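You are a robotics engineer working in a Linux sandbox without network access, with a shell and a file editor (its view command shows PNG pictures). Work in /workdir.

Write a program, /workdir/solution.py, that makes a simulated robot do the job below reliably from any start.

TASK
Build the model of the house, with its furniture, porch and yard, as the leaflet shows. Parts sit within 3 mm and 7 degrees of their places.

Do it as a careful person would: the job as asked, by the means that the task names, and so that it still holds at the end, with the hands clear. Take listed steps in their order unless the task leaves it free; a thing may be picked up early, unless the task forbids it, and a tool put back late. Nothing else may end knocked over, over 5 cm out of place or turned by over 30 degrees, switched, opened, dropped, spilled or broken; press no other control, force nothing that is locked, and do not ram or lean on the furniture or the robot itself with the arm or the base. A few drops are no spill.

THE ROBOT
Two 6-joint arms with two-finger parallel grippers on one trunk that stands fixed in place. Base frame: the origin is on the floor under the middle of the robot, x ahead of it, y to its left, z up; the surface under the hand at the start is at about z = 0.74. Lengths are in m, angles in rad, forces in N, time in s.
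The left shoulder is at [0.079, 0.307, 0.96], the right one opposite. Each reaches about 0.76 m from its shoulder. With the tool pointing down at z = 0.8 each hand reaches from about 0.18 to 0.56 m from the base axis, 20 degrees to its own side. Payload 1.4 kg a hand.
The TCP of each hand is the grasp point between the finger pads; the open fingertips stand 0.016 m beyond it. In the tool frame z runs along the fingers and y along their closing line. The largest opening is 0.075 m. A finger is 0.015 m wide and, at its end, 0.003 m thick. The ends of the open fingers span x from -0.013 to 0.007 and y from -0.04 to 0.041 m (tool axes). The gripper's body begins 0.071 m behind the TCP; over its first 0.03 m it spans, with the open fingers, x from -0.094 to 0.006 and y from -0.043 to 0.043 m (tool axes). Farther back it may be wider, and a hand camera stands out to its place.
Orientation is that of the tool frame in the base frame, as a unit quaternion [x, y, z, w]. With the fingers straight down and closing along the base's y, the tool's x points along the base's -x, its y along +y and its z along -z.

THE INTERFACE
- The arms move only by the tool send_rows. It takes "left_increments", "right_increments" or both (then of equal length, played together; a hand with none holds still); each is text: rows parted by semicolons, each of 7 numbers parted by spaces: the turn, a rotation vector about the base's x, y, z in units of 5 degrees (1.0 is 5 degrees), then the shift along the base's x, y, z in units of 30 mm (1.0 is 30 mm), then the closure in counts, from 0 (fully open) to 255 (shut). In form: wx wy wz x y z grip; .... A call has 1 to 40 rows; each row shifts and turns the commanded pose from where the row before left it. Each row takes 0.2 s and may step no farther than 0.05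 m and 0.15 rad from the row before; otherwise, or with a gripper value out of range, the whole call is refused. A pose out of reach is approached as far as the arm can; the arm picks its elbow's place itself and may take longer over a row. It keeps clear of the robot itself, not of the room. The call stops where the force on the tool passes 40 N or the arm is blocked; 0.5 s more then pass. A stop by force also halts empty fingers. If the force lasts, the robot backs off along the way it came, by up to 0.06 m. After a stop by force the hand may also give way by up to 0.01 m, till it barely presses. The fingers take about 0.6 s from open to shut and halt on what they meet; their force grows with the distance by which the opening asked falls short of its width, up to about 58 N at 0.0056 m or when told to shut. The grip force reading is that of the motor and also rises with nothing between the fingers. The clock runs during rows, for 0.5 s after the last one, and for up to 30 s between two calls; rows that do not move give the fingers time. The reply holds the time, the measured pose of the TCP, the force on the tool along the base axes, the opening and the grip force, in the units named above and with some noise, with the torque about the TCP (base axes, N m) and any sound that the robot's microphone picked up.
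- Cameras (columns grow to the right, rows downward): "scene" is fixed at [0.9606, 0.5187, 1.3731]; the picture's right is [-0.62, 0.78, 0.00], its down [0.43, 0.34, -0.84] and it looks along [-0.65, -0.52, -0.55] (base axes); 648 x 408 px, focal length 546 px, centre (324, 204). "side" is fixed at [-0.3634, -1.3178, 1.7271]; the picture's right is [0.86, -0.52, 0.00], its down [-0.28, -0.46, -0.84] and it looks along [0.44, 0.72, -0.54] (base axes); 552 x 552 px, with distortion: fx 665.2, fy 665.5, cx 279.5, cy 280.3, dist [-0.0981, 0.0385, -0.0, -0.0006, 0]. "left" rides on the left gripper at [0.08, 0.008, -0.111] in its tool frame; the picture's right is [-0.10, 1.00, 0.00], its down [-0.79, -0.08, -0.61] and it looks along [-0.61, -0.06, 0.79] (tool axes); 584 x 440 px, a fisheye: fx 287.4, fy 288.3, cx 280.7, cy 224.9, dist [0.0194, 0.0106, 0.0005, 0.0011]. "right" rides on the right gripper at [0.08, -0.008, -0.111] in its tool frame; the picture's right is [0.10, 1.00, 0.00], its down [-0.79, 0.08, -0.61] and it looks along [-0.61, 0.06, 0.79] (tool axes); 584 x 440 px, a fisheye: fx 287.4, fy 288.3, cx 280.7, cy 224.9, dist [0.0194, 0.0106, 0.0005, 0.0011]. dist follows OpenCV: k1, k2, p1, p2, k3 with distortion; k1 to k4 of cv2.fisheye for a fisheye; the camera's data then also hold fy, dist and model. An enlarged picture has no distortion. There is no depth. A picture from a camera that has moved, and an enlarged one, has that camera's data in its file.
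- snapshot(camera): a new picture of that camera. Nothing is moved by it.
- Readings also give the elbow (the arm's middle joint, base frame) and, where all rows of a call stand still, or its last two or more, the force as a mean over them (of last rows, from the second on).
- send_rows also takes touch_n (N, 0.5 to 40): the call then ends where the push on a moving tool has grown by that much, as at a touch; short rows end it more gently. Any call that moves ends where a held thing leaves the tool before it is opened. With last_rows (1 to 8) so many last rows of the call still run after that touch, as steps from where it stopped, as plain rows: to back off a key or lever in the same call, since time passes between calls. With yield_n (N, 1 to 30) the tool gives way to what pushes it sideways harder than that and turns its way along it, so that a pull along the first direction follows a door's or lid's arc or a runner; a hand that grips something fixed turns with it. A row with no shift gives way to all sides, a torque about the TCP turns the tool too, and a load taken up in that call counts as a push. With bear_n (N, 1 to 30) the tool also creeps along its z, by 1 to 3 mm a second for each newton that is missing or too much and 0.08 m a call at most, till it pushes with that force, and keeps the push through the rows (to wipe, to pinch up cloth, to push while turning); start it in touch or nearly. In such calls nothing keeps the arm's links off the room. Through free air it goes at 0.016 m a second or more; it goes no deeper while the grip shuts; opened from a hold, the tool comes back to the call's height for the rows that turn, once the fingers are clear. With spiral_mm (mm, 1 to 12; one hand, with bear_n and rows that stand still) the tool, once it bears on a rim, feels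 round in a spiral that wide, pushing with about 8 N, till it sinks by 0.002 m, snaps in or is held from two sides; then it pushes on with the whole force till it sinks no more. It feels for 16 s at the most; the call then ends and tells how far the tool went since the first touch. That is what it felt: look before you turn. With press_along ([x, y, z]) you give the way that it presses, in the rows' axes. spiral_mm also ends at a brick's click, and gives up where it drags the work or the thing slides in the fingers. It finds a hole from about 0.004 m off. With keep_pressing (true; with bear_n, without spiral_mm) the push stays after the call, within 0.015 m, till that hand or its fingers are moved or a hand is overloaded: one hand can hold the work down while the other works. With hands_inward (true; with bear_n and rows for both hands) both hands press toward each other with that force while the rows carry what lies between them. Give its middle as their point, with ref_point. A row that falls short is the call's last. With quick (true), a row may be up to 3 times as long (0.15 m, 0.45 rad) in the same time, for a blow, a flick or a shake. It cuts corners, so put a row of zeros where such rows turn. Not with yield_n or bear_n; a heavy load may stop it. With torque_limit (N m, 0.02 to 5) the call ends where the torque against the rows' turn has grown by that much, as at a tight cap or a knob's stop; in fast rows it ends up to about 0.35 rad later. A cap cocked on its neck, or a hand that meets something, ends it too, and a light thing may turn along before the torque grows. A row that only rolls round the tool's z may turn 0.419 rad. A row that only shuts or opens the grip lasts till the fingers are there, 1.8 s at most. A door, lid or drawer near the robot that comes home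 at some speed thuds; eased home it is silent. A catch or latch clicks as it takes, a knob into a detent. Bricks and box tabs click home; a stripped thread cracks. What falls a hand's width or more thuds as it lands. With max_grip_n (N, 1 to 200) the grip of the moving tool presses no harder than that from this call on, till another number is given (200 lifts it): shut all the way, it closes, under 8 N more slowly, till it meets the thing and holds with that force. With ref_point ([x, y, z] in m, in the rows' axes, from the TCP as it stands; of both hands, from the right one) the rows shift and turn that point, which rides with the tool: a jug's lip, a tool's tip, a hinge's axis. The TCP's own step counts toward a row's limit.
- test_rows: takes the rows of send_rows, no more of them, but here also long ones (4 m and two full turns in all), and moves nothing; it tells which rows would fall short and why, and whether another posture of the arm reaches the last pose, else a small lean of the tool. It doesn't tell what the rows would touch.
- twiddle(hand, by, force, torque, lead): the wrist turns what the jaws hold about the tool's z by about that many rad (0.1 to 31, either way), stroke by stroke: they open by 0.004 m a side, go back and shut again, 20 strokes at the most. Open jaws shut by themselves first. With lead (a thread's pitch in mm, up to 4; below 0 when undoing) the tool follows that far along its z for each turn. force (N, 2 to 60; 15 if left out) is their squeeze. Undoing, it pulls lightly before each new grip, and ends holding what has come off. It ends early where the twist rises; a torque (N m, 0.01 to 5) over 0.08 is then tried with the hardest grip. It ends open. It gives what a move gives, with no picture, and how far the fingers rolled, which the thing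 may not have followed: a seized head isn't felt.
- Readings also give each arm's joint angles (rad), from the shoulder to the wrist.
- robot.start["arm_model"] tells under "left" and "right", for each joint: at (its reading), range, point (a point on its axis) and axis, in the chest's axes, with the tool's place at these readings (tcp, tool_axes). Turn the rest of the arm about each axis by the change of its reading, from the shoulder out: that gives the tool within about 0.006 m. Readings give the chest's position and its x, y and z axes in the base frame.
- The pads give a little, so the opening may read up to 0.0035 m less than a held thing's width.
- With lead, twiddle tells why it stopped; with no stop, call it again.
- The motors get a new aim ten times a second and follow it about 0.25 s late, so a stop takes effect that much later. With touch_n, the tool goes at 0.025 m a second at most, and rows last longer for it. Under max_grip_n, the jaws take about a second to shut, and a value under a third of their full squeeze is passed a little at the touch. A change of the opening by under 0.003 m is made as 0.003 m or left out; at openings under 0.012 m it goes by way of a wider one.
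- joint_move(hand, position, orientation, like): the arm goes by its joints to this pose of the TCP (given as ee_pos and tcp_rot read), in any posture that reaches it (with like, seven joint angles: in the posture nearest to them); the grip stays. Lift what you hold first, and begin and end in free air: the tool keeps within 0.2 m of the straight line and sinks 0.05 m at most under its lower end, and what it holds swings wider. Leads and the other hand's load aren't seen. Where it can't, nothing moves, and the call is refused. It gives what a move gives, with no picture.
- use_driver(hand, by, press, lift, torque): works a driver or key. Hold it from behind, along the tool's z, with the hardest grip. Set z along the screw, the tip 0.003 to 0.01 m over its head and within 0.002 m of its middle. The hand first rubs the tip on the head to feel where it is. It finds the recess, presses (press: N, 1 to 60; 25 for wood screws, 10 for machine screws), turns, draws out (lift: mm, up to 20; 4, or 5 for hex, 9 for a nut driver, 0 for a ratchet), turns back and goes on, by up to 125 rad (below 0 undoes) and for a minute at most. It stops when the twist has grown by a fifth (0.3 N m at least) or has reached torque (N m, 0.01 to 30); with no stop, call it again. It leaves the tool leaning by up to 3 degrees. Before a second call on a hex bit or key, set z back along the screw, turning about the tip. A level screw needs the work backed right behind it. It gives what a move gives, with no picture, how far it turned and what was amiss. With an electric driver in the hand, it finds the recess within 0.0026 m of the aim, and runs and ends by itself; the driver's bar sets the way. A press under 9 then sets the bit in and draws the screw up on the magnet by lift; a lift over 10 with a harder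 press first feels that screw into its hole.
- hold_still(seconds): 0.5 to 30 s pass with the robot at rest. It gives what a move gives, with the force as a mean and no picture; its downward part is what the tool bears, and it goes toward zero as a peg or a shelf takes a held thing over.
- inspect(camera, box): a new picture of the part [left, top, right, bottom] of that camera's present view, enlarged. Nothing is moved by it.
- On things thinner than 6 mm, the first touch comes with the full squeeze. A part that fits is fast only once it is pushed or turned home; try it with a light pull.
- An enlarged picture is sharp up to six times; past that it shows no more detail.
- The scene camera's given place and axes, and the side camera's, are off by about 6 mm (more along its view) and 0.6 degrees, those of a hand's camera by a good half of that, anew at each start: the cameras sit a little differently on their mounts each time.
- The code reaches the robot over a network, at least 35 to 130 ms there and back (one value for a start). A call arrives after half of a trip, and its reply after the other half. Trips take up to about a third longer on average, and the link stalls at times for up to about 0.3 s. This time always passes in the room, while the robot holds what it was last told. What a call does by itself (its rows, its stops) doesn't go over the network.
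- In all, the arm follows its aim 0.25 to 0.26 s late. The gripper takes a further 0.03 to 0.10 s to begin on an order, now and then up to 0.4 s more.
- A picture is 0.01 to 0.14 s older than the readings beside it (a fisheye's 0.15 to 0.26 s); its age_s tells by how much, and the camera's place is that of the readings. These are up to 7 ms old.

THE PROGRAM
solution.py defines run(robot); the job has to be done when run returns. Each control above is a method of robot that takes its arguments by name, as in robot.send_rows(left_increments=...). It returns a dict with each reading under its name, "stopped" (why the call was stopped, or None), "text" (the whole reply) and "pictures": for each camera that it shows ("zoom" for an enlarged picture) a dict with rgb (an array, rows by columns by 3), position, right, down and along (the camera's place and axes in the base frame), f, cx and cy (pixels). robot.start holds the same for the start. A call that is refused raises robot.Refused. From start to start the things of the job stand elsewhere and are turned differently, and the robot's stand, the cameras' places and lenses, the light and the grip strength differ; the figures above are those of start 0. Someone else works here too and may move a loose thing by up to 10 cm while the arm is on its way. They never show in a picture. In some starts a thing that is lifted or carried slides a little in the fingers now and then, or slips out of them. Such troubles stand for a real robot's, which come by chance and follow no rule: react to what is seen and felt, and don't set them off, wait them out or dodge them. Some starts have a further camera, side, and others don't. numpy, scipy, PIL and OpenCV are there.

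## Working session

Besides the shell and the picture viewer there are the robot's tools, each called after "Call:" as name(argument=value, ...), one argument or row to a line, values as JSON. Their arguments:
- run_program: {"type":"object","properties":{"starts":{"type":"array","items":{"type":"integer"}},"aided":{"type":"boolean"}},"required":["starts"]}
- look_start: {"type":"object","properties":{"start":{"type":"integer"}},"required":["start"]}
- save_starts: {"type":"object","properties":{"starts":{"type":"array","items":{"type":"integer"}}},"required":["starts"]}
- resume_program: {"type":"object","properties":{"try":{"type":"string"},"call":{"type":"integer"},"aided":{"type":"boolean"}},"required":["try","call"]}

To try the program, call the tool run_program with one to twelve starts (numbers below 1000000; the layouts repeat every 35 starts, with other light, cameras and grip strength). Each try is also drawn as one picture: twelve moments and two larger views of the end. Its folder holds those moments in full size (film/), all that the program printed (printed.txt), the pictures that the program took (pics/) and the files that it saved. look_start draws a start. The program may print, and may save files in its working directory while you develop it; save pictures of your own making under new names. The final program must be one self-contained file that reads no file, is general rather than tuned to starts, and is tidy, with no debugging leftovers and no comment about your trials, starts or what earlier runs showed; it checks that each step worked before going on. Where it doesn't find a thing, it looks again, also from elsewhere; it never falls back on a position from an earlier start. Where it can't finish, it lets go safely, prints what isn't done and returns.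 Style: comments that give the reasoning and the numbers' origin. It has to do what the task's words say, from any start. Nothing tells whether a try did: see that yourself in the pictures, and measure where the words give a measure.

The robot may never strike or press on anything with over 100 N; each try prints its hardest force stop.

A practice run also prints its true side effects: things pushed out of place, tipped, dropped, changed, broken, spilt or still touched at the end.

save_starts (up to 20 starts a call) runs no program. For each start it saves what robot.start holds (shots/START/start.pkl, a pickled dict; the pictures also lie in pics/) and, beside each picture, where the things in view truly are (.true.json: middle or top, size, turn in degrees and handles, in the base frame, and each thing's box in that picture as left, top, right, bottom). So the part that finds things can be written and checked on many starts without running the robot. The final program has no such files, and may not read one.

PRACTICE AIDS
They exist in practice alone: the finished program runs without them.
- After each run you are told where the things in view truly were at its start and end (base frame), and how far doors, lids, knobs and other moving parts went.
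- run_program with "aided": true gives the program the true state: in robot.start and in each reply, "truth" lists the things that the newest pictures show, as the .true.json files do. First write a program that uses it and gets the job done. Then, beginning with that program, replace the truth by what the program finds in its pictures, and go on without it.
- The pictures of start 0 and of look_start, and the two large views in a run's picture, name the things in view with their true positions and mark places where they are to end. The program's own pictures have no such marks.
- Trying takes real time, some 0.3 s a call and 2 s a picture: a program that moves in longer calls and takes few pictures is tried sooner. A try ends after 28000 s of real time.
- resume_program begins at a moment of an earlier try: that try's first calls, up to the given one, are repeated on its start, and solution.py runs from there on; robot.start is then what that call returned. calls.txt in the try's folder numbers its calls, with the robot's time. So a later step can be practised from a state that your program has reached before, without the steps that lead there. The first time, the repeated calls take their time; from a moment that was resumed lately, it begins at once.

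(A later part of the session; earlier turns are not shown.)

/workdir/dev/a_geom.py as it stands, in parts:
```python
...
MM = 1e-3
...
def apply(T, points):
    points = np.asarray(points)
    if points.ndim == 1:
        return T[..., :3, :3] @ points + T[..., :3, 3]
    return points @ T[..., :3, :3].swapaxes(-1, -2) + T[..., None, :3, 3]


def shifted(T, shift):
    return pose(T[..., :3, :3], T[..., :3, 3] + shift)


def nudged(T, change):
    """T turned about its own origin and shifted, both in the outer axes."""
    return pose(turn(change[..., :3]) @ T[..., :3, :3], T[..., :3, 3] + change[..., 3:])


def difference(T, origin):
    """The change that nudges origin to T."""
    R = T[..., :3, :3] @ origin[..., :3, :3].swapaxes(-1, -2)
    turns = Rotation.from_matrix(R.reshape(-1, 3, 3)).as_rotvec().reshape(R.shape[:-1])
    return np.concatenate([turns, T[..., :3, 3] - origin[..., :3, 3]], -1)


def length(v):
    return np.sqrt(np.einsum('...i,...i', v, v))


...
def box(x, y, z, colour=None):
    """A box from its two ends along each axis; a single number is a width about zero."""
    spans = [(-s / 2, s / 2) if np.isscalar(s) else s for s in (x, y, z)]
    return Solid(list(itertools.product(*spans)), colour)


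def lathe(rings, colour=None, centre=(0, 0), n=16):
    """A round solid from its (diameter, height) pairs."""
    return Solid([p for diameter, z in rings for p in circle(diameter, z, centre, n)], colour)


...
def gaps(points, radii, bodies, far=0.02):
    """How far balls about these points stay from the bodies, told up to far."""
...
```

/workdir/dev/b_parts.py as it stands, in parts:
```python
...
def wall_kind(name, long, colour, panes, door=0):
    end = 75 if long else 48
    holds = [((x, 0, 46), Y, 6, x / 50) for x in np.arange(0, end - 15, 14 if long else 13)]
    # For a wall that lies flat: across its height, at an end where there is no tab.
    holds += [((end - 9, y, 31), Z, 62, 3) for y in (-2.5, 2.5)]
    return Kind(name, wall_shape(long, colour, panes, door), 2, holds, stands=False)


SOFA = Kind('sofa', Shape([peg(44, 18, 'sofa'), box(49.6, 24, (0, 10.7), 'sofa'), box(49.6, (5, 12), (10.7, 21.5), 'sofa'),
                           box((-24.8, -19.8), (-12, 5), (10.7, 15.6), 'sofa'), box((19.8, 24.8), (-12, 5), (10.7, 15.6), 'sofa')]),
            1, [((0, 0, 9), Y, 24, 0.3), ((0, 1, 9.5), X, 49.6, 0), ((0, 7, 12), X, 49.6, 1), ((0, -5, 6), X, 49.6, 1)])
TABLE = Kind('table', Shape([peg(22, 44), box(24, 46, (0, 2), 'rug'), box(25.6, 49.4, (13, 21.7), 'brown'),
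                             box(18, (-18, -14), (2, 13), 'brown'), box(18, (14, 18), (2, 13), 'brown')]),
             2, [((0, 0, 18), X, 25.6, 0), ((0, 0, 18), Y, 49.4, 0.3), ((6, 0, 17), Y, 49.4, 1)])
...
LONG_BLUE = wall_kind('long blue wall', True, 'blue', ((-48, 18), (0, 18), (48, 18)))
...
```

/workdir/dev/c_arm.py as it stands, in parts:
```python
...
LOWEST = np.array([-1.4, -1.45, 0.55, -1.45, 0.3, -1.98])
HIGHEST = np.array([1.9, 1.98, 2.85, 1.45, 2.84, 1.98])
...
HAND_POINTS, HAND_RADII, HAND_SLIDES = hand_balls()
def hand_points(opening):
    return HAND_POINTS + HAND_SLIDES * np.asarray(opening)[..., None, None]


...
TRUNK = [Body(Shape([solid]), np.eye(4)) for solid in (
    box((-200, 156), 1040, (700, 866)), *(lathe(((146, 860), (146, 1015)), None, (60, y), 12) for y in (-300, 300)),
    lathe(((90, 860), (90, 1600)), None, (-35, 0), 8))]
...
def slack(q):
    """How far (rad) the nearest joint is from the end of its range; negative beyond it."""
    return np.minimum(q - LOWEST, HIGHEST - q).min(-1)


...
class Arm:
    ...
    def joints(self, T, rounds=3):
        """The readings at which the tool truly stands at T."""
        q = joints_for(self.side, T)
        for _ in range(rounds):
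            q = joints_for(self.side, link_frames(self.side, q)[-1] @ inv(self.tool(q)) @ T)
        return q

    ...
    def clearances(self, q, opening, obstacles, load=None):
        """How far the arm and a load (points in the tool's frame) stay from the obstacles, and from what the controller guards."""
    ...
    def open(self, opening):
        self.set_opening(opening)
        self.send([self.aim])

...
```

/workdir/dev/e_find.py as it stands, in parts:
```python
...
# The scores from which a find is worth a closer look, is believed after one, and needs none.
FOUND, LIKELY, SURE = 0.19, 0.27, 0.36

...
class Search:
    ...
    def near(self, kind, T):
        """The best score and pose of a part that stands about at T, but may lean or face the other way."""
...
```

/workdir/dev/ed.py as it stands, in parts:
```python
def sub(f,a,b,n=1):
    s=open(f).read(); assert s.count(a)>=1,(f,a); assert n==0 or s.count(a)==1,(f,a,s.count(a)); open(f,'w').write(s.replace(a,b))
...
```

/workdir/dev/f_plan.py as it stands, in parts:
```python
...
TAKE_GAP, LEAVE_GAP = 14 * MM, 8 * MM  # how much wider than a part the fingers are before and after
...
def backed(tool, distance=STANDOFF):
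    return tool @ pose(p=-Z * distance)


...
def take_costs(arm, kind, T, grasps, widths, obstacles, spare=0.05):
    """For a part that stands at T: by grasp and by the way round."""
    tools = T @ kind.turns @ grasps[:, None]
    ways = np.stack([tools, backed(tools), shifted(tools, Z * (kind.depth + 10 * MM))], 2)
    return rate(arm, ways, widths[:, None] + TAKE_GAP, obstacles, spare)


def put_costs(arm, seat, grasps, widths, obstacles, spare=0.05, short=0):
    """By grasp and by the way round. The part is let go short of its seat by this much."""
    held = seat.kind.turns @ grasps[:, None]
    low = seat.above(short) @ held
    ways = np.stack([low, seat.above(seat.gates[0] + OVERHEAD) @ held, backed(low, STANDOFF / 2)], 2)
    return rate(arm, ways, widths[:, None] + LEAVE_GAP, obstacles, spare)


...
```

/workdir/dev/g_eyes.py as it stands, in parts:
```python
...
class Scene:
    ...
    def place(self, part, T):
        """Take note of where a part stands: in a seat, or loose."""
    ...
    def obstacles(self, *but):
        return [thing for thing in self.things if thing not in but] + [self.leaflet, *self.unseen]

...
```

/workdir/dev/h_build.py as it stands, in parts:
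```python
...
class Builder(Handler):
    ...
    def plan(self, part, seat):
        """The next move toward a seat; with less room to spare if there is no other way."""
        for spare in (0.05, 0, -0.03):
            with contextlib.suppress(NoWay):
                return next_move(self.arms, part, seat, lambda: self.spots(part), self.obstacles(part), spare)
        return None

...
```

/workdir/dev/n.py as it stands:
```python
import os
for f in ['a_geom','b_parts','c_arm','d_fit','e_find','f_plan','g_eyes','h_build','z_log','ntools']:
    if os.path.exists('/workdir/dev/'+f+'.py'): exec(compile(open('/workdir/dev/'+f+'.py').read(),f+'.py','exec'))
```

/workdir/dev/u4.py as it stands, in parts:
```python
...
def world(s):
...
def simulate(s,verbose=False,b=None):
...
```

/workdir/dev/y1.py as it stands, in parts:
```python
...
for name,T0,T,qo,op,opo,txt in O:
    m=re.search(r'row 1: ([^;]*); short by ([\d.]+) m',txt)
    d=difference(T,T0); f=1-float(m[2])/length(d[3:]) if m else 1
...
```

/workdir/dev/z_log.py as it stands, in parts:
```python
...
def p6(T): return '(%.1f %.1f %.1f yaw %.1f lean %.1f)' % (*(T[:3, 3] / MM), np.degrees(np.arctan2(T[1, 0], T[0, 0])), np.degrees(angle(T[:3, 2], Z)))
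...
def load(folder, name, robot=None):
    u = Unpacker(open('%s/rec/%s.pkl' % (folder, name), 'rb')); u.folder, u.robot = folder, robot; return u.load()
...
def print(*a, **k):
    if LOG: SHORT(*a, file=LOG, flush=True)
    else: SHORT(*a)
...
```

```bash
cd /workdir/dev; cat > u8.py <<'E'
exec(open('n.py').read()); use('u4.py')
s=int(sys.argv[1]); b=world(s)
for seat in b.seats[:15]:
    p=min((p for p in b.parts if p.kind is seat.kind and p not in b.done),key=lambda p:length(p.middle-seat.middle)); b.place(p,seat.T)
    if len(b.done)>=14:
        seat=b.seats[len(b.done)]
        for p in b.parts:
            if p.kind is LONG_BLUE and p not in b.done:
                g,w,c=p.kind.grasps
                for a in b.arms:
                    t=take_costs(a,p.kind,p.T,g,w,b.obstacles(p)); u=put_costs(a,seat,g,w,b.obstacles(p))
                    print(len(b.done),p6(p.T),a.name,np.isfinite(t).sum(),np.isfinite(u).sum(),(t.min(1)+u.min(1)).min())
        print('seat',p6(seat.T))
E
OMP_NUM_THREADS=1 python3 u8.py 0; OMP_NUM_THREADS=1 python3 u8.py 1; diff old5/c_arm.py c_arm.py | head -120
```

```text
14 (200.0 200.0 760.8 yaw -90.0 lean 0.0) left 0 72 inf
14 (200.0 200.0 760.8 yaw -90.0 lean 0.0) right 0 78 inf
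14 (290.0 200.0 760.8 yaw -90.0 lean 0.0) left 128 72 0.09876543209876566
14 (290.0 200.0 760.8 yaw -90.0 lean 0.0) right 19 78 0.11076301423151513
seat (320.3 -29.3 844.0 yaw -94.0 lean 0.0)
15 (200.0 200.0 760.8 yaw -90.0 lean 0.0) left 0 55 inf
15 (200.0 200.0 760.8 yaw -90.0 lean 0.0) right 0 68 inf
seat (425.6 -36.6 844.0 yaw -94.0 lean 0.0)
14 (200.0 200.0 760.8 yaw -90.0 lean 0.0) left 0 70 inf
14 (200.0 200.0 760.8 yaw -90.0 lean 0.0) right 0 91 inf
14 (290.0 200.0 760.8 yaw -90.0 lean 0.0) left 132 70 0.09876543209876566
14 (290.0 200.0 760.8 yaw -90.0 lean 0.0) right 20 91 0.11076301423151663
seat (320.2 -50.0 844.0 yaw -90.0 lean 0.0)
15 (200.0 200.0 760.8 yaw -90.0 lean 0.0) left 0 55 inf
15 (200.0 200.0 760.8 yaw -90.0 lean 0.0) right 0 91 inf
seat (425.8 -50.0 844.0 yaw -90.0 lean 0.0)
69,71c69,77
< # The robot's own platform and shoulders, as far as test_rows keeps a hand from them.
< TRUNK = [Body(Shape([box((-200, 156), 1040, (700, 866))]), np.eye(4))] + [
<     Body(Shape([lathe(((146, 860), (146, 1015)), None, (60, y), 12)]), np.eye(4)) for y in (-300, 300)]
---
> # The robot's own platform, shoulders and mast.
> TRUNK = [Body(Shape([solid]), np.eye(4)) for solid in (
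>     box((-200, 156), 1040, (700, 866)), *(lathe(((146, 860), (146, 1015)), None, (60, y), 12) for y in (-300, 300)),
>     lathe(((90, 860), (90, 1600)), None, (-35, 0), 8))]
> 
> 
> class Keepout(Body):
>     """A part of the robot where its controller believes it to be, which can be centimetres off the truth."""
>     MARGIN = 9 * MM  # what the controller keeps clear, as test_rows tells
191a198
>     EMPTY = 1.5 * MM  # the thinnest part has 5 mm, and the pads give by 3.5 mm at most
195,198c202
<         self.q = self.aim = self.home = read_joints(robot.start, name)
<         mount = inv(read_tool(robot.start, name)) @ camera_pose(robot.start['pictures'][name])
<         self.calibration = Calibration(self.side, mount, self.q)
<         self.hand = Body(None, inv(mount))
---
>         self.q = self.aim = read_joints(robot.start, name)
199a204,206
>         self.hand = Body(None, None)
>         self.wary = 0  # a further margin, after the controller has cut a move short
>         self.forget()
201a209,214
>     def forget(self):
>         """Back to what the robot says of itself."""
>         mount = inv(read_tool(self.robot.start, self.name)) @ camera_pose(self.robot.start['pictures'][self.name])
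>         self.calibration, self.hand.local = Calibration(self.side, mount, self.q), inv(mount)
>         self.update()
> 
238,240c251,253
<         """The links and the hand, as they are or as they would be."""
<         if q is None:
<             return self.links + [self.hand]
---
>         """The links and the hand, as they are or as they would be; truly, and then by the readings."""
>         q, opening = (self.q, self.opening) if q is None else (q, opening)
>         shapes = [*LINK_SHAPES, hand_shape(round(min(opening, WIDEST) / MM))]
242c255,256
<         return [Body(shape, T) for shape, T in zip([*LINK_SHAPES, hand_shape(round(opening / MM))], [*links, camera @ self.hand.local])]
---
>         read = link_frames(self.side, q)
>         return [*map(Body, shapes, [*links, camera @ self.hand.local]), *map(Keepout, shapes, [*read[1:4], read[-1]])]
244,245c258,259
<     def clearance(self, q, opening, obstacles, load=None):
<         """How far the arm, and a load given as points in the tool's frame, stay from the obstacles."""
---
>     def clearances(self, q, opening, obstacles, load=None):
>         """How far the arm and a load (points in the tool's frame) stay from the obstacles, and from what the controller guards."""
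247,254c261,275
<         tool, hand = camera @ self.hand.local, hand_points(opening)
<         checks = [(apply(tool, hand), HAND_RADII, obstacles + TRUNK),
<                   (np.concatenate([apply(T, points) for T, points in zip(links, LINK_POINTS)], 1), LINK_RADIUS, obstacles),
<                   # The controller keeps the hand off the trunk by its own readings.
<                   (apply(link_frames(self.side, q)[-1], hand), HAND_RADII - 3 * MM, TRUNK)]
<         if load is not None:
<             checks.append((apply(tool, load), 0, obstacles + TRUNK))
<         return np.min([gaps(*check).min(1) for check in checks], 0)
---
>         tool, read, hand = camera @ self.hand.local, link_frames(self.side, q), hand_points(opening)
>         guarded = [body for body in obstacles if isinstance(body, Keepout)]
>         real = [body for body in obstacles if not isinstance(body, Keepout)]
> 
>         def balls(frames):
>             return np.concatenate([apply(T, points) for T, points in zip(frames, LINK_POINTS)], 1)
> 
>         truly = [(apply(tool, hand), HAND_RADII, real + TRUNK), (balls(links), LINK_RADIUS, real)]
>         truly += [] if load is None else [(apply(tool, load), 0, real + TRUNK)]
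>         believed = [(apply(read[-1], hand), HAND_RADII + Keepout.MARGIN, guarded + TRUNK),
>                     (balls(read[1:4]), LINK_RADIUS + Keepout.MARGIN, guarded + TRUNK[-1:])]
>         return np.stack([np.min([gaps(*check, 0.04).min(1) for check in checks], 0) for checks in (truly, believed)], -1) - (0, self.wary)
> 
>     def clearance(self, *arguments):
>         return self.clearances(*arguments).min(1)
264,268c285,294
<             reply = self.robot.send_rows(**{self.name + '_increments': ';'.join(rows[start:start + 40])}, **options)
<             self.take_reading(reply)
<             self.other.take_reading(reply)
<             # After a stop, or a row that fell short, the command is back where the arm is.
<             if reply['stopped'] or 'out of reach' in reply['text']:
---
>             try:
>                 reply = self.robot.send_rows(**{self.name + '_increments': ';'.join(rows[start:start + 40])}, **options)
>                 self.take_reading(reply)
>                 self.other.take_reading(reply)
>                 reason = reply['stopped'] or 'out of reach' in reply['text'] and 'a pose was out of reach'
>                 self.wary = min(self.wary + 6 * MM * ('would meet' in reply['text']), 18 * MM)
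>             except self.robot.Refused as refusal:
>                 reason = refusal
>             if reason or self.load and self.opening < self.EMPTY:
>                 # After a stop, or a row that fell short, the command is back where the arm is.
270c296
<                 raise Trouble(f"the {self.name} arm stopped: {reply['stopped'] or 'a pose was out of reach'}")
---
>                 raise Stopped(self, reason or 'its fingers are empty')
275c301,302
<         The command keeps its lead over the readings; friction's share of that flips where a joint turns back.
---
>         The command keeps its lead over the readings. Friction's share of that flips where a joint
>         turns back by more than the 2 mrad that it scatters anyway.
277,278c304,306
<         headings = np.sign(np.diff([self.q, *path], axis=0))
<         path = np.vstack([self.aim, path + self.aim - self.q + self.DEAD_BAND * (headings - self.trend)])
---
>         steps = np.diff([self.q, *path], axis=0)
>         headings = list(itertools.accumulate(steps / 1e-3, lambda heading, step: np.clip(heading + step, -1, 1), initial=self.trend))
>         path = np.vstack([self.q, path]) + self.aim - self.q + self.DEAD_BAND * (headings - self.trend)
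280c308
<         # A row may turn the tool by 0.15 rad at most.
---
>         # A row may turn the tool by 0.15 rad at most. Very short rows get lost, so a short move is one row.
282c310
<         count = int(np.ceil(rows[-1])) + 2
---
>         count = int(np.ceil(rows[-1])) + 2 * (rows[-1] > 1)
287,288c315,316
```

```bash
cd /workdir/dev; cat z_exp.py; ls ../runs | tail -12; head -c 2500 ../runs/021*/printed.txt; ls -t *.py | head -12
```

```text
def run(robot):
    robot = Recorder(robot); b = Builder(robot); out = []
    rng = np.random.default_rng(1)
    def rand_tool(arm, lo, hi, lean):
        while True:
            a = rng.uniform(0, 2 * np.pi); R = turn(np.array([np.cos(a), np.sin(a), 0]) * rng.uniform(0, lean) * DEG) @ about(2, rng.uniform(-130, 130) * DEG) @ DOWN
            T = pose(R, rng.uniform(lo, hi) * (1, arm.side, 1))
            if slack(joints_for(arm.side, T)) > 0.02: return T
    def test(arm, T):
        T0 = link_frames(arm.side, arm.aim)[-1]; d = difference(T, T0)
        if slack(joints_for(arm.side, nudged(T0, np.linspace(0, 1, 12)[:, None] * d))).min() < 0: return 0
        r = robot.test_rows(**{arm.name + '_increments': ' '.join('%.5f' % v for v in d / six(5, 30)) + ' %d' % arm.grip})
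        out.append((arm.name, T0, T, arm.other.q, arm.opening, arm.other.opening, r['text'])); return 1
    L, R = b.arms
    # trunk
    b.park(L); b.park(R)
    for arm in b.arms:
        for p in ((0.3, 0.45, 0.92), (0.3, 0.25, 0.92), (0.3, 0.0, 0.92)):
            b.travel(arm, arm.joints(pose(DOWN, np.array(p) * (1, arm.side, 1)))); n = 0
            while n < 45: n += test(arm, rand_tool(arm, (0.05, p[1] - .15, 0.76), (0.27, p[1] + .15, 0.98), 55))
        b.park(arm)
    # other arm
    for k in range(10):
        arm = b.arms[k % 2]; b.park(arm)
        try:
            b.travel(arm.other, arm.other.joints(rand_tool(arm.other, (0.3, -0.08, 0.92), (0.42, 0.1, 0.96), 25)))
            b.travel(arm, arm.joints(pose(DOWN, np.array((0.25 + .1 * (k // 2 % 2), 0.3, 0.95 + .05 * (k % 3))) * (1, arm.side, 1))))
        except Trouble as e: print(e); continue
        n = 0
        while n < 35: n += test(arm, rand_tool(arm, (0.18, -0.15, 0.85), (0.5, 0.1, 1.1), 55))
    pickle.dump(out, open('tests.pkl', 'wb')); print(len(out)); print(*{o[-1][:20]: o[-1][:400] for o in out}.values(), sep='\n')
014_start41
014_start45
014_start54
015_start0
016_start0
017_start0
018_start0
019_start0
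020_start0
020_start5
020_start6
021_start0
   travel left 1 1.3s [-0.1 -0.4  0.   2.9 -0.4 -0.3]
   travel left 1 1.3s [-0.3  0.1 -0.1 -0.2  1.7 -0.7]
   travel left 1 2.4s [ 0.  -0.2 -0.1 -2.2 -1.7 -0.1]
   travel right 1 1.2s [-0.4  0.4  0.  -0.2 -0.5  0.6]
   travel right 1 1.0s [ 0.4 -0.1 -0.2 -0.   0.9 -0.3]
   travel right 1 2.1s [-0.5  0.3  0.2 -0.4 -1.6 -0.7]
   travel right 1 3.6s [-0.   0.1 -0.2  1.2 -0.9 -0.7]
   travel left 1 1.5s [-0.3  0.   0.3  0.8 -1.1  0.3]
   travel left 1 2.7s [ 0.7 -0.3  0.2  0.9  1.8 -2.6]
   travel right 1 1.4s [ 0.4  0.3  0.2 -2.   1.4  1. ]
   travel right 1 2.3s [-0.2 -0.1 -0.2  1.4 -0.4 -2.1]
the left arm stopped: a pose was out of reach
   travel left 1 2.0s [ 0.4  0.4 -0.  -0.8  0.3 -2. ]
   travel right 1 1.6s [-0.5 -0.3  0.6  0.6 -0.9  0.1]
   travel right 1 2.0s [ 0.5  0.1 -0.4 -1.   0.8  0.8]
   travel left 1 1.3s [-0.3  0.  -0.  -1.2  0.3  0.2]
   travel left 1 2.6s [ 0.4 -0.1  0.5  3.3  0.6 -1. ]
the right arm stopped: a pose was out of reach
   travel right 1 2.2s [ 0.2 -0.3 -0.2  0.3  0.2  2. ]
   travel left 1 1.8s [ 0.2  0.  -0.   2.1  1.5  0.2]
   travel left 3 3.4s [ 0.1  0.3 -0.2 -0.7 -1.8 -4. ]
   travel right 1 1.3s [ 0.5  0.9  0.6 -2.7 -0.6 -1.2]
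   travel right 1 2.3s [-0.4 -0.5 -0.5  2.2 -1.  -0.6]
the left arm stopped: a pose was out of reach
   travel left 1 3.7s [ 0.3 -0.  -0.4 -1.3  0.8  1.4]
   travel right 1 1.4s [ 0.1 -0.2  0.1  2.3 -1.   2.4]
515
left hand would fall short: row 1 (row 1: the arm would meet the other arm; short by 0.235 m and 1.169 rad; no clear posture reaches the last pose from here; it does with the tool turned by [0.157, 0.0, 0.209] rad about the base axes) every row is in reach right hand would fall short: row 1 (row 1: the arm would meet the other arm; short by 0.173 m and 0.471 rad; no clear posture reaches the last pose from here)
u8.py
y5.py
z_log.py
h_build.py
g_eyes.py
f_plan.py
c_arm.py
e_find.py
y4.py
y3.py
a_geom.py
d_fit.py
```

```bash
cd /workdir/dev; cat > u9.py <<'E'
exec(open('n.py').read()); import re
D=pickle.load(open('../runs/021_start0/tests.pkl','rb'))
import collections
print(collections.Counter(re.sub(r'[\d.]+','',d[-1])[:90] for d in D))
rows=[]
for name,T0,T,qo,op,oo,txt in D[:270]:
    d=difference(T,T0); m=re.search(r'row 1: ([^;]*); short by ([\d.]+) m',txt)
    if m:
        f=1-float(m[2])/length(d[3:]); Ts=nudged(T0,f*d); P=apply(Ts,hand_points(op)); g=gaps(P,HAND_RADII,TRUNK[:1],.06); g2=gaps(P,HAND_RADII,TRUNK[1:],.06).min(); k=g.argmin()
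        print(name,m[1][-22:],'gap %.1f other %.1f'%(g.min()/MM,g2/MM),(HAND_POINTS[k]/MM).round(),(P[k]/MM).round())
    else:
        P=apply(nudged(T0,np.linspace(0,1,30)[:,None]*d),hand_points(op)); g=gaps(P,HAND_RADII,TRUNK[:1],.06); k=np.unravel_index(g.argmin(),g.shape)
        if g.min()<.012: rows.append('%s FREE gap %.1f %s %s'%(name,g.min()/MM,(HAND_POINTS[k[1]]/MM).round(),(P[k]/MM).round()))
print(*rows,sep='\n')
E
OMP_NUM_THREADS=1 python3 u9.py | cut -c1-400 | awk 'NR==1||NR%2==0||/FREE/' | head -100
```

```text
Counter({'every row is in reach': 243, 'right hand would fall short: row  (row : the arm would meet the other arm; short by  m and': 97, 'left hand would fall short: row  (row : the arm would meet the other arm; short by  m and ': 96, "right hand would fall short: row  (row : the arm would meet the robot's body; short by  m ": 45, "left hand would fall short: row  (row : the arm would meet the rob
left  meet the robot's body gap -2.3 other -3.6 [-4. -0. 15.] [132. 318. 865.]
left  meet the robot's body gap 6.2 other 30.9 [ -5. -14. -27.] [165. 376. 875.]
left  meet the robot's body gap 6.3 other -7.6 [ 1.  0. 15.] [163. 314. 873.]
left  meet the robot's body gap 7.2 other 60.0 [ 6. -3. 15.] [164. 190. 822.]
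left  meet the robot's body gap 6.1 other 33.6 [ 6. -3. 15.] [163. 321. 844.]
left  meet the robot's body gap -2.1 other 14.4 [ 6.  3. 15.] [155. 317. 862.]
left  meet the robot's body gap 1.1 other 10.8 [  7.  10. -17.] [159. 339. 868.]
left  meet the robot's body gap 6.8 other 12.9 [ 6. -3. 15.] [164. 199. 833.]
left  meet the robot's body gap -3.1 other 9.8 [ 6. -3. 15.] [154. 215. 863.]
left  meet the robot's body gap 8.0 other 32.6 [ 6. -3. 15.] [165. 289. 850.]
left  meet the robot's body gap 6.0 other 29.5 [ 6. -3. 15.] [163. 282. 842.]
left  meet the robot's body gap 5.1 other 60.0 [  7.  10. -17.] [163. -27. 873.]
left  meet the robot's body gap 3.2 other 60.0 [ 7. -7. -9.] [161. -47. 868.]
left  meet the robot's body gap 1.5 other 41.1 [  7.  19. -39.] [160.  91. 871.]
left  meet the robot's body gap -5.1 other 22.8 [-4. -3. 15.] [ 98.  10. 862.]
left  meet the robot's body gap -1.5 other 60.0 [  80.    0. -111.] [180.  47. 888.]
left  meet the robot's body gap 2.3 other 60.0 [  7. -24. -52.] [155. -71. 872.]
left  meet the robot's body gap -4.7 other 60.0 [-4.  0. 15.] [144. -46. 862.]
right  meet the robot's body gap -1.6 other 60.0 [ 1.  0. 15.] [ 153. -424.  865.]
right  meet the robot's body gap 16.5 other -30.4 [7. 5. 4.] [ 174. -324.  881.]
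right  meet the robot's body gap 13.8 other -18.3 [ 6.  3. 15.] [ 114. -372.  881.]
right  meet the robot's body gap 6.9 other 43.7 [ 6.  3. 15.] [ 164. -384.  848.]
right  meet the robot's body gap 37.8 other -8.3 [ 6.  3. 15.] [ 193. -272.  905.]
right  meet the robot's body gap -4.8 other -3.7 [ 6.  0. 15.] [  85. -158.  862.]
right  meet the robot's body gap 11.6 other -18.9 [-4. -0. 15.] [ 169. -247.  856.]
right  meet the robot's body gap 4.0 other 33.6 [  7.  -3. -39.] [ 163. -226.  870.]
right  meet the robot's body gap 19.2 other -12.4 [ 6.  3. 15.] [ 174. -282.  886.]
right  meet the robot's body gap 8.6 other 20.8 [ 6. -3. 15.] [ 166. -246.  854.]
right  meet the robot's body gap -1.1 other -0.6 [ 6.  3. 15.] [ 156. -166.  862.]
right  meet the robot's body gap 3.9 other 11.4 [ 7.  7. -9.] [ 162. -210.  867.]
right  meet the robot's body gap 6.8 other 30.4 [ 6. -3. 15.] [ 164. -277.  853.]
right  meet the robot's body gap 1.0 other 37.2 [ -8. -50. -77.] [ 177. -383.  885.]
right  meet the robot's body gap 8.1 other 60.0 [ 6. -3. 15.] [ 165. -137.  837.]
right  meet the robot's body gap 12.2 other -10.0 [ 6. -3. 15.] [ 169. -318.  848.]
right  meet the robot's body gap 7.9 other 60.0 [ 6.  3. 15.] [165.  18. 853.]
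right  meet the robot's body gap -2.2 other 60.0 [ 6. -3. 15.] [ 151. -107.  865.]
right  meet the robot's body gap -21.2 other 60.0 [  80.    0. -111.] [126. -73. 870.]
right  meet the robot's body gap 2.2 other 60.0 [ -8. -50. -77.] [178.  36. 879.]
right  meet the robot's body gap -5.4 other 27.1 [ 6.  0. 15.] [132. -81. 862.]
right  meet the robot's body gap 3.6 other 60.0 [  7.  19. -39.] [163.  75. 861.]
left FREE gap -23.7 [ 6. -3. 15.] [118. 468. 843.] left FREE gap -22.1 [ 6. -0. 15.] [135. 480. 805.] left FREE gap 3.4 [-4. -3. 15.] [147. 503. 870.] left FREE gap 3.2 [-86. -24. -52.] [163. 285. 839.] left FREE gap -18.3 [  80.    0. -111.] [163. 470. 797.] left FREE gap -18.2 [  7.  24. -52.] [140. 505. 824.] left FREE gap 5.3 [ 1. -3. 15.] [161. 387. 872.] left FREE gap -3.1 [ 6. -3. 15.] [154
```

```bash
cd /workdir/dev; python3 - <<'E'
from ed import *
E
cat ed.py y5.py y3.py; grep -n "near\|confirm" ../runs/020_start6/log.txt | head -30
```

```text
def sub(f,a,b,n=1):
    s=open(f).read(); assert s.count(a)>=1,(f,a); assert n==0 or s.count(a)==1,(f,a,s.count(a)); open(f,'w').write(s.replace(a,b))
def between(f,a,b,new):
    s=open(f).read(); i=s.index(a); j=s.index(b,i+1) if b else len(s); open(f,'w').write(s[:i]+new+s[j:])
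exec(open('/workdir/dev/n.py').read())
P=print; print=lambda *a,**k:None
import re
# refit the confirm views of each kind, and report face offsets
M={}; F_=os.environ.get('FACES')
for F in sorted(glob.glob('/workdir/runs/02[0-9]_*'))[-9:]:
    if not os.path.exists(F+'/log.txt'): continue
    L=[l for l in open(F+'/log.txt') if 'travel' not in l]
    for i,l in enumerate(L):
        m=re.match(r'  near (.*) (0\.\d\d) ',l)
        if m and L[i-1].startswith('  m') and L[i-2].startswith('  m') and m[1] in sys.argv[1:] and float(m[2])>.3:
            vs=[]
            for k in (2,1):
                sc,a=load(F,'m%03d'%int(L[i-k].split()[0][1:])); sc.measure(*a); vs+=a[0]
            kind=[k for k in KINDS if k.name==m[1]][0]; x,y,z=map(float,re.search(r'\((\S+) (\S+) (\S+)',l).groups())
            part=min([p for p in sc.parts if p.kind is kind and p.placed],key=lambda p:length(p.T[:3,3]/MM-(x,y,z))); others=[t for t in sc.things if t is not part]
            s,T=Search(vs,others).near(kind,part.T); b=Body(kind.shape,T)
            ms=[m for m in (Matches(v,b,others,2*MM) for v in vs) if m.count>0]; M.setdefault(kind,[]).append((ms,s,b,others,F[-2:]+L[i-1].split()[0]+':'+m[2]+'>%.2f'%s+'/%.1f'%Search(vs,others).sound(kind.shape,T[None])[0]))
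for kind,R in M.items():
    P(kind.name,*[r[4] for r in R]); print=P; F_ and faces([m for r in R for m in r[0] if r[1]>.3],kind.shape); print=lambda *a,**k:None
R=sorted([r for k,v in M.items() for r in v if k.name==sys.argv[1]],key=lambda r:r[1])
show([draw(m.view,[r[2]],r[3],scale=.55,sp=6) for r in R[:2] for m in r[0]],4)
exec(open('/workdir/dev/n.py').read())
P=print; print=lambda *a,**k:None
def bench(F):
    sc,(views,*_)=load(F,'find1'); s=int(F.split('start')[1])
    for v in views: v.claim([],[])
    things=[t for t in sc.things if getattr(t,'kind',None) is not SIGN]; S=Search(views,things); out={}
    def places(kind,some=slice(700)):
        p=grid(kind.shape,*WORKSPACE); p=p[(S.ground(p)<MAT_TOP+4*MM)&(gaps(p+Z*.02,0,[sc.leaflet])>0)]; return S.likely(kind.shape,p)[some]
    sg=Part(SIGN,SLOTS[8][1],sc.tray); line='sign %.2f '%S.near(SIGN,sg.T)[0]; S.add(sg)
    have=[t.kind for t in things[1:]]
    for kind in [ROOF,FLOOR,PORCH]+[TREE]*(2-have.count(TREE))+[TABLE,BED,SOFA]+[POT]*(POT not in have):
        a,T=S.find(kind,kind.rests[:1],places(kind))
        if a<.25: b,T2=S.find(kind,kind.rests[1:],places(kind)); a,T=max((a,T),(b,T2),key=lambda x:x[0])
        line+='%s %.2f '%(kind.name[:4],a); S.add(Part(kind,T))
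    line+='| false '
    for kind in (SOFA,TABLE,BED,PORCH,TREE,POT,SIGN,COLUMN):
        line+='%s %.2f/%.2f '%(kind.name[:4],S.find(kind,kind.rests[:1],places(kind))[0],S.find(kind,kind.rests[1:],places(kind)[:300])[0])
    P(F[-11:],line,flush=True)
for F in sys.argv[1:]: bench(F)
79: confirm bed (414.8 289.9 757.2 yaw 83.0 lean 0.7)
84:  near bed 0.54 (414.3 290.2 757.5 yaw 82.3 lean 1.0) [ 0.   1.1 -0.7 -0.6  0.2  0.3] 0.5s
85: confirm porch_roo (417.1 364.0 749.7 yaw 133.9 lean 1.5)
90:  near porch roof 0.67 (416.8 364.1 749.9 yaw 134.1 lean 0.2) [ 0.2  1.3  0.2 -0.3  0.1  0.1] 0.3s
91: confirm table (256.8 389.0 757.6 yaw 66.8 lean 0.1)
96:  near table 0.52 (257.0 388.9 757.7 yaw 66.8 lean 1.0) [ 1.  -0.2  0.   0.2 -0.1  0.1] 0.2s
97: confirm chimney_p (309.9 -405.9 757.0 yaw -39.4 lean 3.1)
102:  near chimney pot 0.54 (310.3 -405.2 756.4 yaw -62.9 lean 1.5) [  1.   -3.1 -23.5   0.4   0.7  -0.6] 0.2s
105: confirm roof (407.3 -321.6 755.2 yaw 87.5 lean 0.2)
110:  near roof 0.31 (422.3 -301.0 756.0 yaw 87.1 lean 2.0) [-1.6  1.5 -0.4 15.  20.7  0.8] 0.2s
112: confirm upper_flo (222.1 -309.1 756.7 yaw -92.3 lean 0.3)
117:  near upper floor 0.72 (221.9 -309.2 756.6 yaw -92.4 lean 0.1) [ 0.3 -0.  -0.1 -0.2 -0.2 -0.2] 0.7s
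119: confirm sofa (508.5 416.7 747.6 yaw 25.4 lean 1.2)
124:  near sofa 0.46 (509.3 415.6 748.3 yaw 25.4 lean 0.7) [-0.6  0.   0.   0.8 -1.1  0.7] 0.5s
126: confirm roof (407.3 -321.6 755.2 yaw 87.5 lean 0.2)
131:  near roof 0.35 (417.3 -299.9 760.0 yaw 87.9 lean 2.4) [-1.1  2.4  0.4 10.  21.8  4.8] 0.2s
220: confirm roof (417.3 -299.9 760.0 yaw 87.9 lean 2.4)
225:  near roof 0.47 (426.9 -275.3 752.5 yaw 89.9 lean 0.9) [ 0.3 -1.8  2.   9.5 24.6 -7.5] 0.2s
415:seated 6 worst [0.7 1. ] confirms 9
```

```bash
cd /workdir/dev; python3 - <<'E'
from ed import *
sub('c_arm.py',"box((-200, 156), 1040, (700, 866))","box((-200, 156), 960, (700, 855))")
sub('b_parts.py',"holds = [((x, 0, 46), Y, 6, x / 50) for x in np.arange(0, end - 15, 14 if long else 13)]","holds = [((x, 0, 46), Y, 6, x / 50) for x in np.arange(0, end - 15, 14 if long else 13)] + [((0, 0, 54), Y, 6, 1)]")
sub('e_find.py',"FOUND, LIKELY, SURE = 0.19, 0.27, 0.36","FOUND, LIKELY, SURE = 0.19, 0.28, 0.36")
E
(OMP_NUM_THREADS=1 timeout 900 python3 u4.py 0 0 1 2 4 6 19 28 33 > /tmp/u4.txt 2>&1 &) ; sleep 150; cat /tmp/u4.txt
```

```text
0 sofa:L0>0*R0>0(2s) table:L10>10*R0>0(7s)
1 table:L0>0*R0>0(1s) bed:L10>10*R0>0(1s)
2 table:L36>50*L0>0(2s)
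4 table:FAIL!!(9s) bed:L10>10*R0>0(1s)
6
19 sofa:L0=PASSr>20(5s)
28
33 table:L10>10*R0>0(6s) longblue:L0>0*R20>20(1s)
```

```bash
cd /workdir/dev; cat > u8.py <<'E'
exec(open('n.py').read()); use('u4.py')
s=int(sys.argv[1]); b=world(s)
b.place(next(p for p in b.parts if p.kind is SOFA),b.seats[0].T)
seat=b.seats[1]; p=next(p for p in b.parts if p.kind is TABLE); g,w,c=p.kind.grasps
print(p6(p.T),p6(seat.T),[(q.kind.name,p6(q.T)) for q in b.parts if q is not p and q.near(p,.06)])
for a in b.arms:
  for spare in (.05,0,-.03):
    t=take_costs(a,p.kind,p.T,g,w,b.obstacles(p),spare); u=put_costs(a,seat,g,w,b.obstacles(p))
    print(a.name,spare,np.isfinite(t).sum(),np.isfinite(u).sum(),(t.min(1)+u.min(1)).min(), t.min())
for k in range(3):
    t=time.time(); m=b.plan(p,seat); print(m and m[:2],time.time()-t)
simulate(s)
E
OMP_NUM_THREADS=1 python3 u8.py 4
```

```text
(215.0 285.0 756.9 yaw -90.0 lean 0.0) (365.5 -114.8 771.0 yaw -96.0 lean 0.0) [('doorway wall', '(245.0 150.0 760.8 yaw -90.0 lean 0.0)'), ('long blue wall', '(200.0 150.0 760.8 yaw -90.0 lean 0.0)')]
left 0.05 0 29 inf inf
left 0 0 29 inf inf
left -0.03 0 29 inf inf
right 0.05 0 54 inf inf
right 0 0 54 inf inf
right -0.03 0 54 inf inf
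None 8.165330410003662
None 7.837310791015625
None 8.700980186462402
4 table:FAIL!!(11s) bed:L10>10*R0>0(1s)
```

```bash
cd /workdir/dev; python3 - <<'E'
from ed import *
sub('c_arm.py',"lathe(((146, 860), (146, 1015))","lathe(((122, 850), (122, 1010))")
sub('c_arm.py',"lathe(((90, 860), (90, 1600))","lathe(((90, 850), (90, 1600))")
E
OMP_NUM_THREADS=1 python3 u8.py 4; python3 u9.py | awk '/meet/ && $8<14' | cut -c1-120 | sort -k8 -n | head -30
```

```text
(215.0 285.0 756.9 yaw -90.0 lean 0.0) (365.5 -114.8 771.0 yaw -96.0 lean 0.0) [('doorway wall', '(245.0 150.0 760.8 yaw -90.0 lean 0.0)'), ('long blue wall', '(200.0 150.0 760.8 yaw -90.0 lean 0.0)')]
left 0.05 2 29 inf 0.8133674338055563
left 0 2 29 inf 0.8133674338055563
left -0.03 2 29 inf 0.8133674338055563
right 0.05 0 54 inf inf
right 0 0 54 inf inf
right -0.03 0 54 inf inf
('take', <devclasses.Arm object at 0x7f1e3ef70050>) 0.628436803817749
('take', <devclasses.Arm object at 0x7f1e3ef70050>) 0.6325817108154297
('take', <devclasses.Arm object at 0x7f1e3ef70050>) 0.8588035106658936
4 table:L10>10*R0>0(1s) bed:L0>0*R10>10(2s)
```

```bash
cd /workdir/dev; cat >> u8.py <<'E'
a=b.arms[0]
for k,turn_ in enumerate(p.kind.turns):
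  for i in range(len(g)):
    tool=p.T@turn_@g[i]; ways=np.array([tool,backed(tool),shifted(tool,Z*.0175)]); q=a.joints(ways)
    if slack(q)[0]>-.15 and k==0: print(k,'%.0f'%(w[i]/MM),tool[:3,2].round(2),tool[:3,0].round(1),slack(q).round(2),np.minimum(q-LOWEST,HIGHEST-q).argmin(1),(a.clearances(q,w[i]+TAKE_GAP,b.obstacles(p))/MM).round().ravel())
E
sed -i 's/^simulate(s)//; s/^for k in range(3):/for k in range(0):/' u8.py; OMP_NUM_THREADS=1 python3 u8.py 4 | tail -n +8
```

```text
0 26 [ 0.  0. -1.] [-1. -0.  0.] [0.22 0.29 0.25] [2 2 2] [ -8. -17.  -8. -17.  -8. -17.]
0 26 [-0.17 -0.   -0.98] [-1.  -0.   0.2] [0.38 0.46 0.4 ] [2 2 2] [ 2.  5. 20. 11. 14.  5.]
0 26 [-0.34 -0.   -0.94] [-0.9 -0.   0.3] [0.54 0.54 0.55] [2 3 2] [-10.  26.  14.  40.   1.  28.]
0 26 [-0.5  -0.   -0.87] [-0.9 -0.   0.5] [0.55 0.39 0.49] [3 3 3] [-10.  30.  -2.  40. -10.  40.]
0 26 [-0.64 -0.   -0.77] [-0.8 -0.   0.6] [0.39 0.24 0.34] [3 3 3] [-13.  40. -10.  40. -10.  40.]
0 26 [-0.77 -0.   -0.64] [-0.6 -0.   0.8] [0.24 0.08 0.19] [3 3 3] [-21.  40. -10.  40. -17.  40.]
0 26 [-0.87 -0.   -0.5 ] [-0.5 -0.   0.9] [ 0.08 -0.08  0.05] [3 3 3] [-23.  40. -25.  40. -17.  40.]
0 26 [-0.94 -0.   -0.34] [-0.3 -0.   0.9] [-0.08 -0.25 -0.1 ] [3 3 3] [-36.  40. -23.  40. -21.  40.]
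0 26 [ 0.34  0.   -0.94] [-0.9 -0.  -0.3] [-0.1  -0.03 -0.05] [2 2 2] [-35. -44. -56. -65. -43. -52.]
0 26 [ 0.17  0.   -0.98] [-1.  -0.  -0.2] [0.06 0.13 0.1 ] [2 2 2] [-27. -36. -33. -42. -27. -36.]
0 49 [ 0.  0. -1.] [-0.  1.  0.] [0.09 0.18 0.13] [2 2 2] [-11. -20.   5.  -4.  -1. -10.]
0 49 [-0.    0.17 -0.98] [-0.   1.   0.2] [0.15 0.23 0.18] [2 2 2] [-11. -20.   1.  -8. -11. -20.]
0 49 [-0.    0.34 -0.94] [-0.   0.9  0.3] [0.23 0.32 0.25] [2 2 2] [-16. -20. -11. -20. -11. -20.]
0 49 [-0.    0.5  -0.87] [-0.   0.9  0.5] [0.33 0.42 0.34] [2 2 2] [-18. -20. -11. -20. -18. -20.]
0 49 [-0.    0.64 -0.77] [-0.   0.8  0.6] [0.45 0.54 0.44] [2 2 2] [-23. -20. -18. -20. -18. -20.]
0 49 [-0.    0.77 -0.64] [-0.   0.6  0.8] [0.57 0.45 0.56] [2 3 2] [-26. -20. -18. -20. -26. -20.]
0 49 [-0.    0.87 -0.5 ] [-0.   0.5  0.9] [0.49 0.32 0.45] [3 3 3] [-43. -20. -33. -20. -36. -20.]
0 49 [-0.    0.94 -0.34] [-0.   0.3  0.9] [0.33 0.17 0.3 ] [3 3 3] [-47. -20. -43. -20. -44. -20.]
0 49 [-0.    0.98 -0.17] [-0.   0.2  1. ] [0.16 0.01 0.14] [3 3 3] [-54. -20. -46. -20. -43. -20.]
0 49 [-0.  1. -0.] [-0.  0.  1.] [-0.02 -0.15 -0.03] [3 3 3] [-64. -20. -64. -20. -56. -20.]
0 49 [ 0.   -0.64 -0.77] [-0.   0.8 -0.6] [-0.08 -0.24 -0.08] [5 5 5] [-11. -20.  -1. -10. -11. -20.]
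0 49 [ 0.   -0.5  -0.87] [-0.   0.9 -0.5] [0.1  0.02 0.13] [2 5 2] [-11. -20.   0.  -9.  -4. -13.]
0 49 [ 0.   -0.34 -0.94] [-0.   0.9 -0.3] [0.06 0.16 0.1 ] [2 2 2] [-11. -20.   5.  -4.  -1. -10.]
0 49 [ 0.   -0.17 -0.98] [-0.   1.  -0.2] [0.06 0.15 0.1 ] [2 2 2] [-11. -20.   5.  -4.  -1. -10.]
0 49 [ 0.  0. -1.] [ 0. -1.  0.] [0.06 0.15 0.1 ] [2 2 2] [-11. -20.   5.  -4.  -1. -10.]
0 49 [ 0.   -0.17 -0.98] [ 0.  -1.   0.2] [0.1  0.18 0.12] [2 2 2] [-11. -20.   1.  -8. -11. -20.]
0 49 [ 0.   -0.34 -0.94] [ 0.  -0.9  0.3] [0.16 0.24 0.17] [2 2 2] [-11. -20. -11. -20. -11. -20.]
0 49 [ 0.   -0.5  -0.87] [ 0.  -0.9  0.5] [0.24 0.32 0.25] [2 2 2] [-11. -20. -11. -20. -11. -20.]
0 49 [ 0.   -0.64 -0.77] [ 0.  -0.8  0.6] [0.34 0.43 0.34] [2 2 2] [-11. -20. -11. -20. -11. -20.]
0 49 [ 0.   -0.77 -0.64] [ 0.  -0.6  0.8] [0.46 0.55 0.45] [2 0 2] [-11. -20. -11. -20. -11. -20.]
0 49 [ 0.   -0.87 -0.5 ] [ 0.  -0.5  0.9] [0.59 0.42 0.56] [2 3 3] [-17. -20. -11. -20. -11. -20.]
0 49 [ 0.   -0.94 -0.34] [ 0.  -0.3  0.9] [0.44 0.28 0.41] [3 3 3] [-36. -20. -23. -20. -19. -20.]
0 49 [ 0.   -0.98 -0.17] [ 0.  -0.2  1. ] [0.26 0.12 0.24] [3 3 3] [-33. -20. -32. -20. -37. -20.]
0 49 [ 0. -1. -0.] [ 0. -0.  1.] [ 0.06 -0.06  0.06] [3 3 3] [-64. -20. -64. -20. -47. -20.]
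0 49 [ 0.   -0.98  0.17] [-0.   0.2  1. ] [-0.15 -0.24 -0.14] [3 3 3] [-59. -20. -63. -20. -74. -20.]
0 49 [-0.    0.5  -0.87] [ 0.  -0.9 -0.5] [-0.04 -0.15 -0.04] [5 5 5] [-11. -20.   0.  -9.  -4. -13.]
0 49 [-0.    0.34 -0.94] [ 0.  -0.9 -0.3] [0.1  0.1  0.13] [2 5 2] [-11. -20.   5.  -4.  -1. -10.]
0 49 [-0.    0.17 -0.98] [ 0.  -1.  -0.2] [0.06 0.15 0.1 ] [2 2 2] [-11. -20.   5.  -4.  -1. -10.]
0 49 [ 0.  0. -1.] [-0.  1.  0.] [0.1  0.18 0.13] [2 2 2] [-11. -20.   5.  -4.  -1. -10.]
0 49 [-0.    0.17 -0.98] [-0.   1.   0.2] [0.16 0.24 0.19] [2 2 2] [-11. -20.  -0.  -9. -11. -20.]
0 49 [-0.    0.34 -0.94] [-0.   0.9  0.3] [0.25 0.33 0.27] [2 2 2] [-17. -20. -11. -20. -11. -20.]
0 49 [-0.    0.5  -0.87] [-0.   0.9  0.5] [0.35 0.44 0.36] [2 2 2] [-18. -20. -11. -20. -18. -20.]
0 49 [-0.    0.64 -0.77] [-0.   0.8  0.6] [0.47 0.56 0.46] [2 3 2] [-24. -20. -18. -20. -18. -20.]
0 49 [-0.    0.77 -0.64] [-0.   0.6  0.8] [0.59 0.44 0.56] [2 3 3] [-26. -20. -18. -20. -26. -20.]
0 49 [-0.    0.87 -0.5 ] [-0.   0.5  0.9] [0.47 0.3  0.43] [3 3 3] [-43. -20. -34. -20. -37. -20.]
0 49 [-0.    0.94 -0.34] [-0.   0.3  0.9] [0.31 0.15 0.28] [3 3 3] [-43. -20. -42. -20. -43. -20.]
0 49 [-0.    0.98 -0.17] [-0.   0.2  1. ] [ 0.14 -0.    0.12] [3 3 3] [-55. -20. -47. -20. -43. -20.]
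0 49 [-0.  1. -0.] [-0.  0.  1.] [-0.04 -0.17 -0.05] [3 3 3] [-65. -20. -65. -20. -57. -20.]
0 49 [ 0.   -0.64 -0.77] [-0.   0.8 -0.6] [-0.05 -0.2  -0.05] [5 5 5] [-11. -20.  -1. -10. -11. -20.]
0 49 [ 0.   -0.5  -0.87] [-0.   0.9 -0.5] [0.09 0.06 0.12] [2 5 2] [-11. -20.  -1. -10.  -5. -14.]
0 49 [ 0.   -0.34 -0.94] [-0.   0.9 -0.3] [0.06 0.15 0.09] [2 2 2] [-11. -20.   5.  -4.  -1. -10.]
0 49 [ 0.   -0.17 -0.98] [-0.   1.  -0.2] [0.06 0.15 0.1 ] [2 2 2] [-11. -20.   5.  -4.  -1. -10.]
0 49 [ 0.  0. -1.] [ 0. -1.  0.] [0.06 0.14 0.09] [2 2 2] [-11. -20.   5.  -4.  -1. -10.]
0 49 [ 0.   -0.17 -0.98] [ 0.  -1.   0.2] [0.08 0.17 0.11] [2 2 2] [-11. -20.  -0.  -9. -11. -20.]
0 49 [ 0.   -0.34 -0.94] [ 0.  -0.9  0.3] [0.14 0.22 0.16] [2 2 2] [-11. -20. -11. -20. -11. -20.]
0 49 [ 0.   -0.5  -0.87] [ 0.  -0.9  0.5] [0.22 0.3  0.23] [2 2 2] [-11. -20. -11. -20. -11. -20.]
0 49 [ 0.   -0.64 -0.77] [ 0.  -0.8  0.6] [0.32 0.41 0.32] [2 2 2] [-11. -20. -11. -20. -11. -20.]
0 49 [ 0.   -0.77 -0.64] [ 0.  -0.6  0.8] [0.44 0.53 0.43] [2 2 2] [-11. -20. -11. -20. -11. -20.]
0 49 [ 0.   -0.87 -0.5 ] [ 0.  -0.5  0.9] [0.57 0.45 0.54] [2 3 2] [-18. -20. -11. -20. -11. -20.]
0 49 [ 0.   -0.94 -0.34] [ 0.  -0.3  0.9] [0.47 0.3  0.43] [3 3 3] [-37. -20. -24. -20. -20. -20.]
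0 49 [ 0.   -0.98 -0.17] [ 0.  -0.2  1. ] [0.28 0.14 0.26] [3 3 3] [-34. -20. -31. -20. -38. -20.]
0 49 [ 0. -1. -0.] [ 0. -0.  1.] [ 0.08 -0.04  0.07] [3 3 3] [-65. -20. -65. -20. -48. -20.]
0 49 [ 0.   -0.98  0.17] [-0.   0.2  1. ] [-0.14 -0.23 -0.13] [3 3 3] [-60. -20. -65. -20. -73. -20.]
0 49 [-0.    0.5  -0.87] [ 0.  -0.9 -0.5] [-0.07 -0.18 -0.07] [5 5 5] [-11. -20.  -1. -10.  -5. -14.]
0 49 [-0.    0.34 -0.94] [ 0.  -0.9 -0.3] [0.1  0.06 0.14] [2 5 2] [-11. -20.   5.  -4.  -1. -10.]
0 49 [-0.    0.17 -0.98] [ 0.  -1.  -0.2] [0.06 0.16 0.1 ] [2 2 2] [-11. -20.   5.  -4.  -1. -10.]
```

```bash
cd /workdir/dev; ./mk
```

```text
(no output)
```

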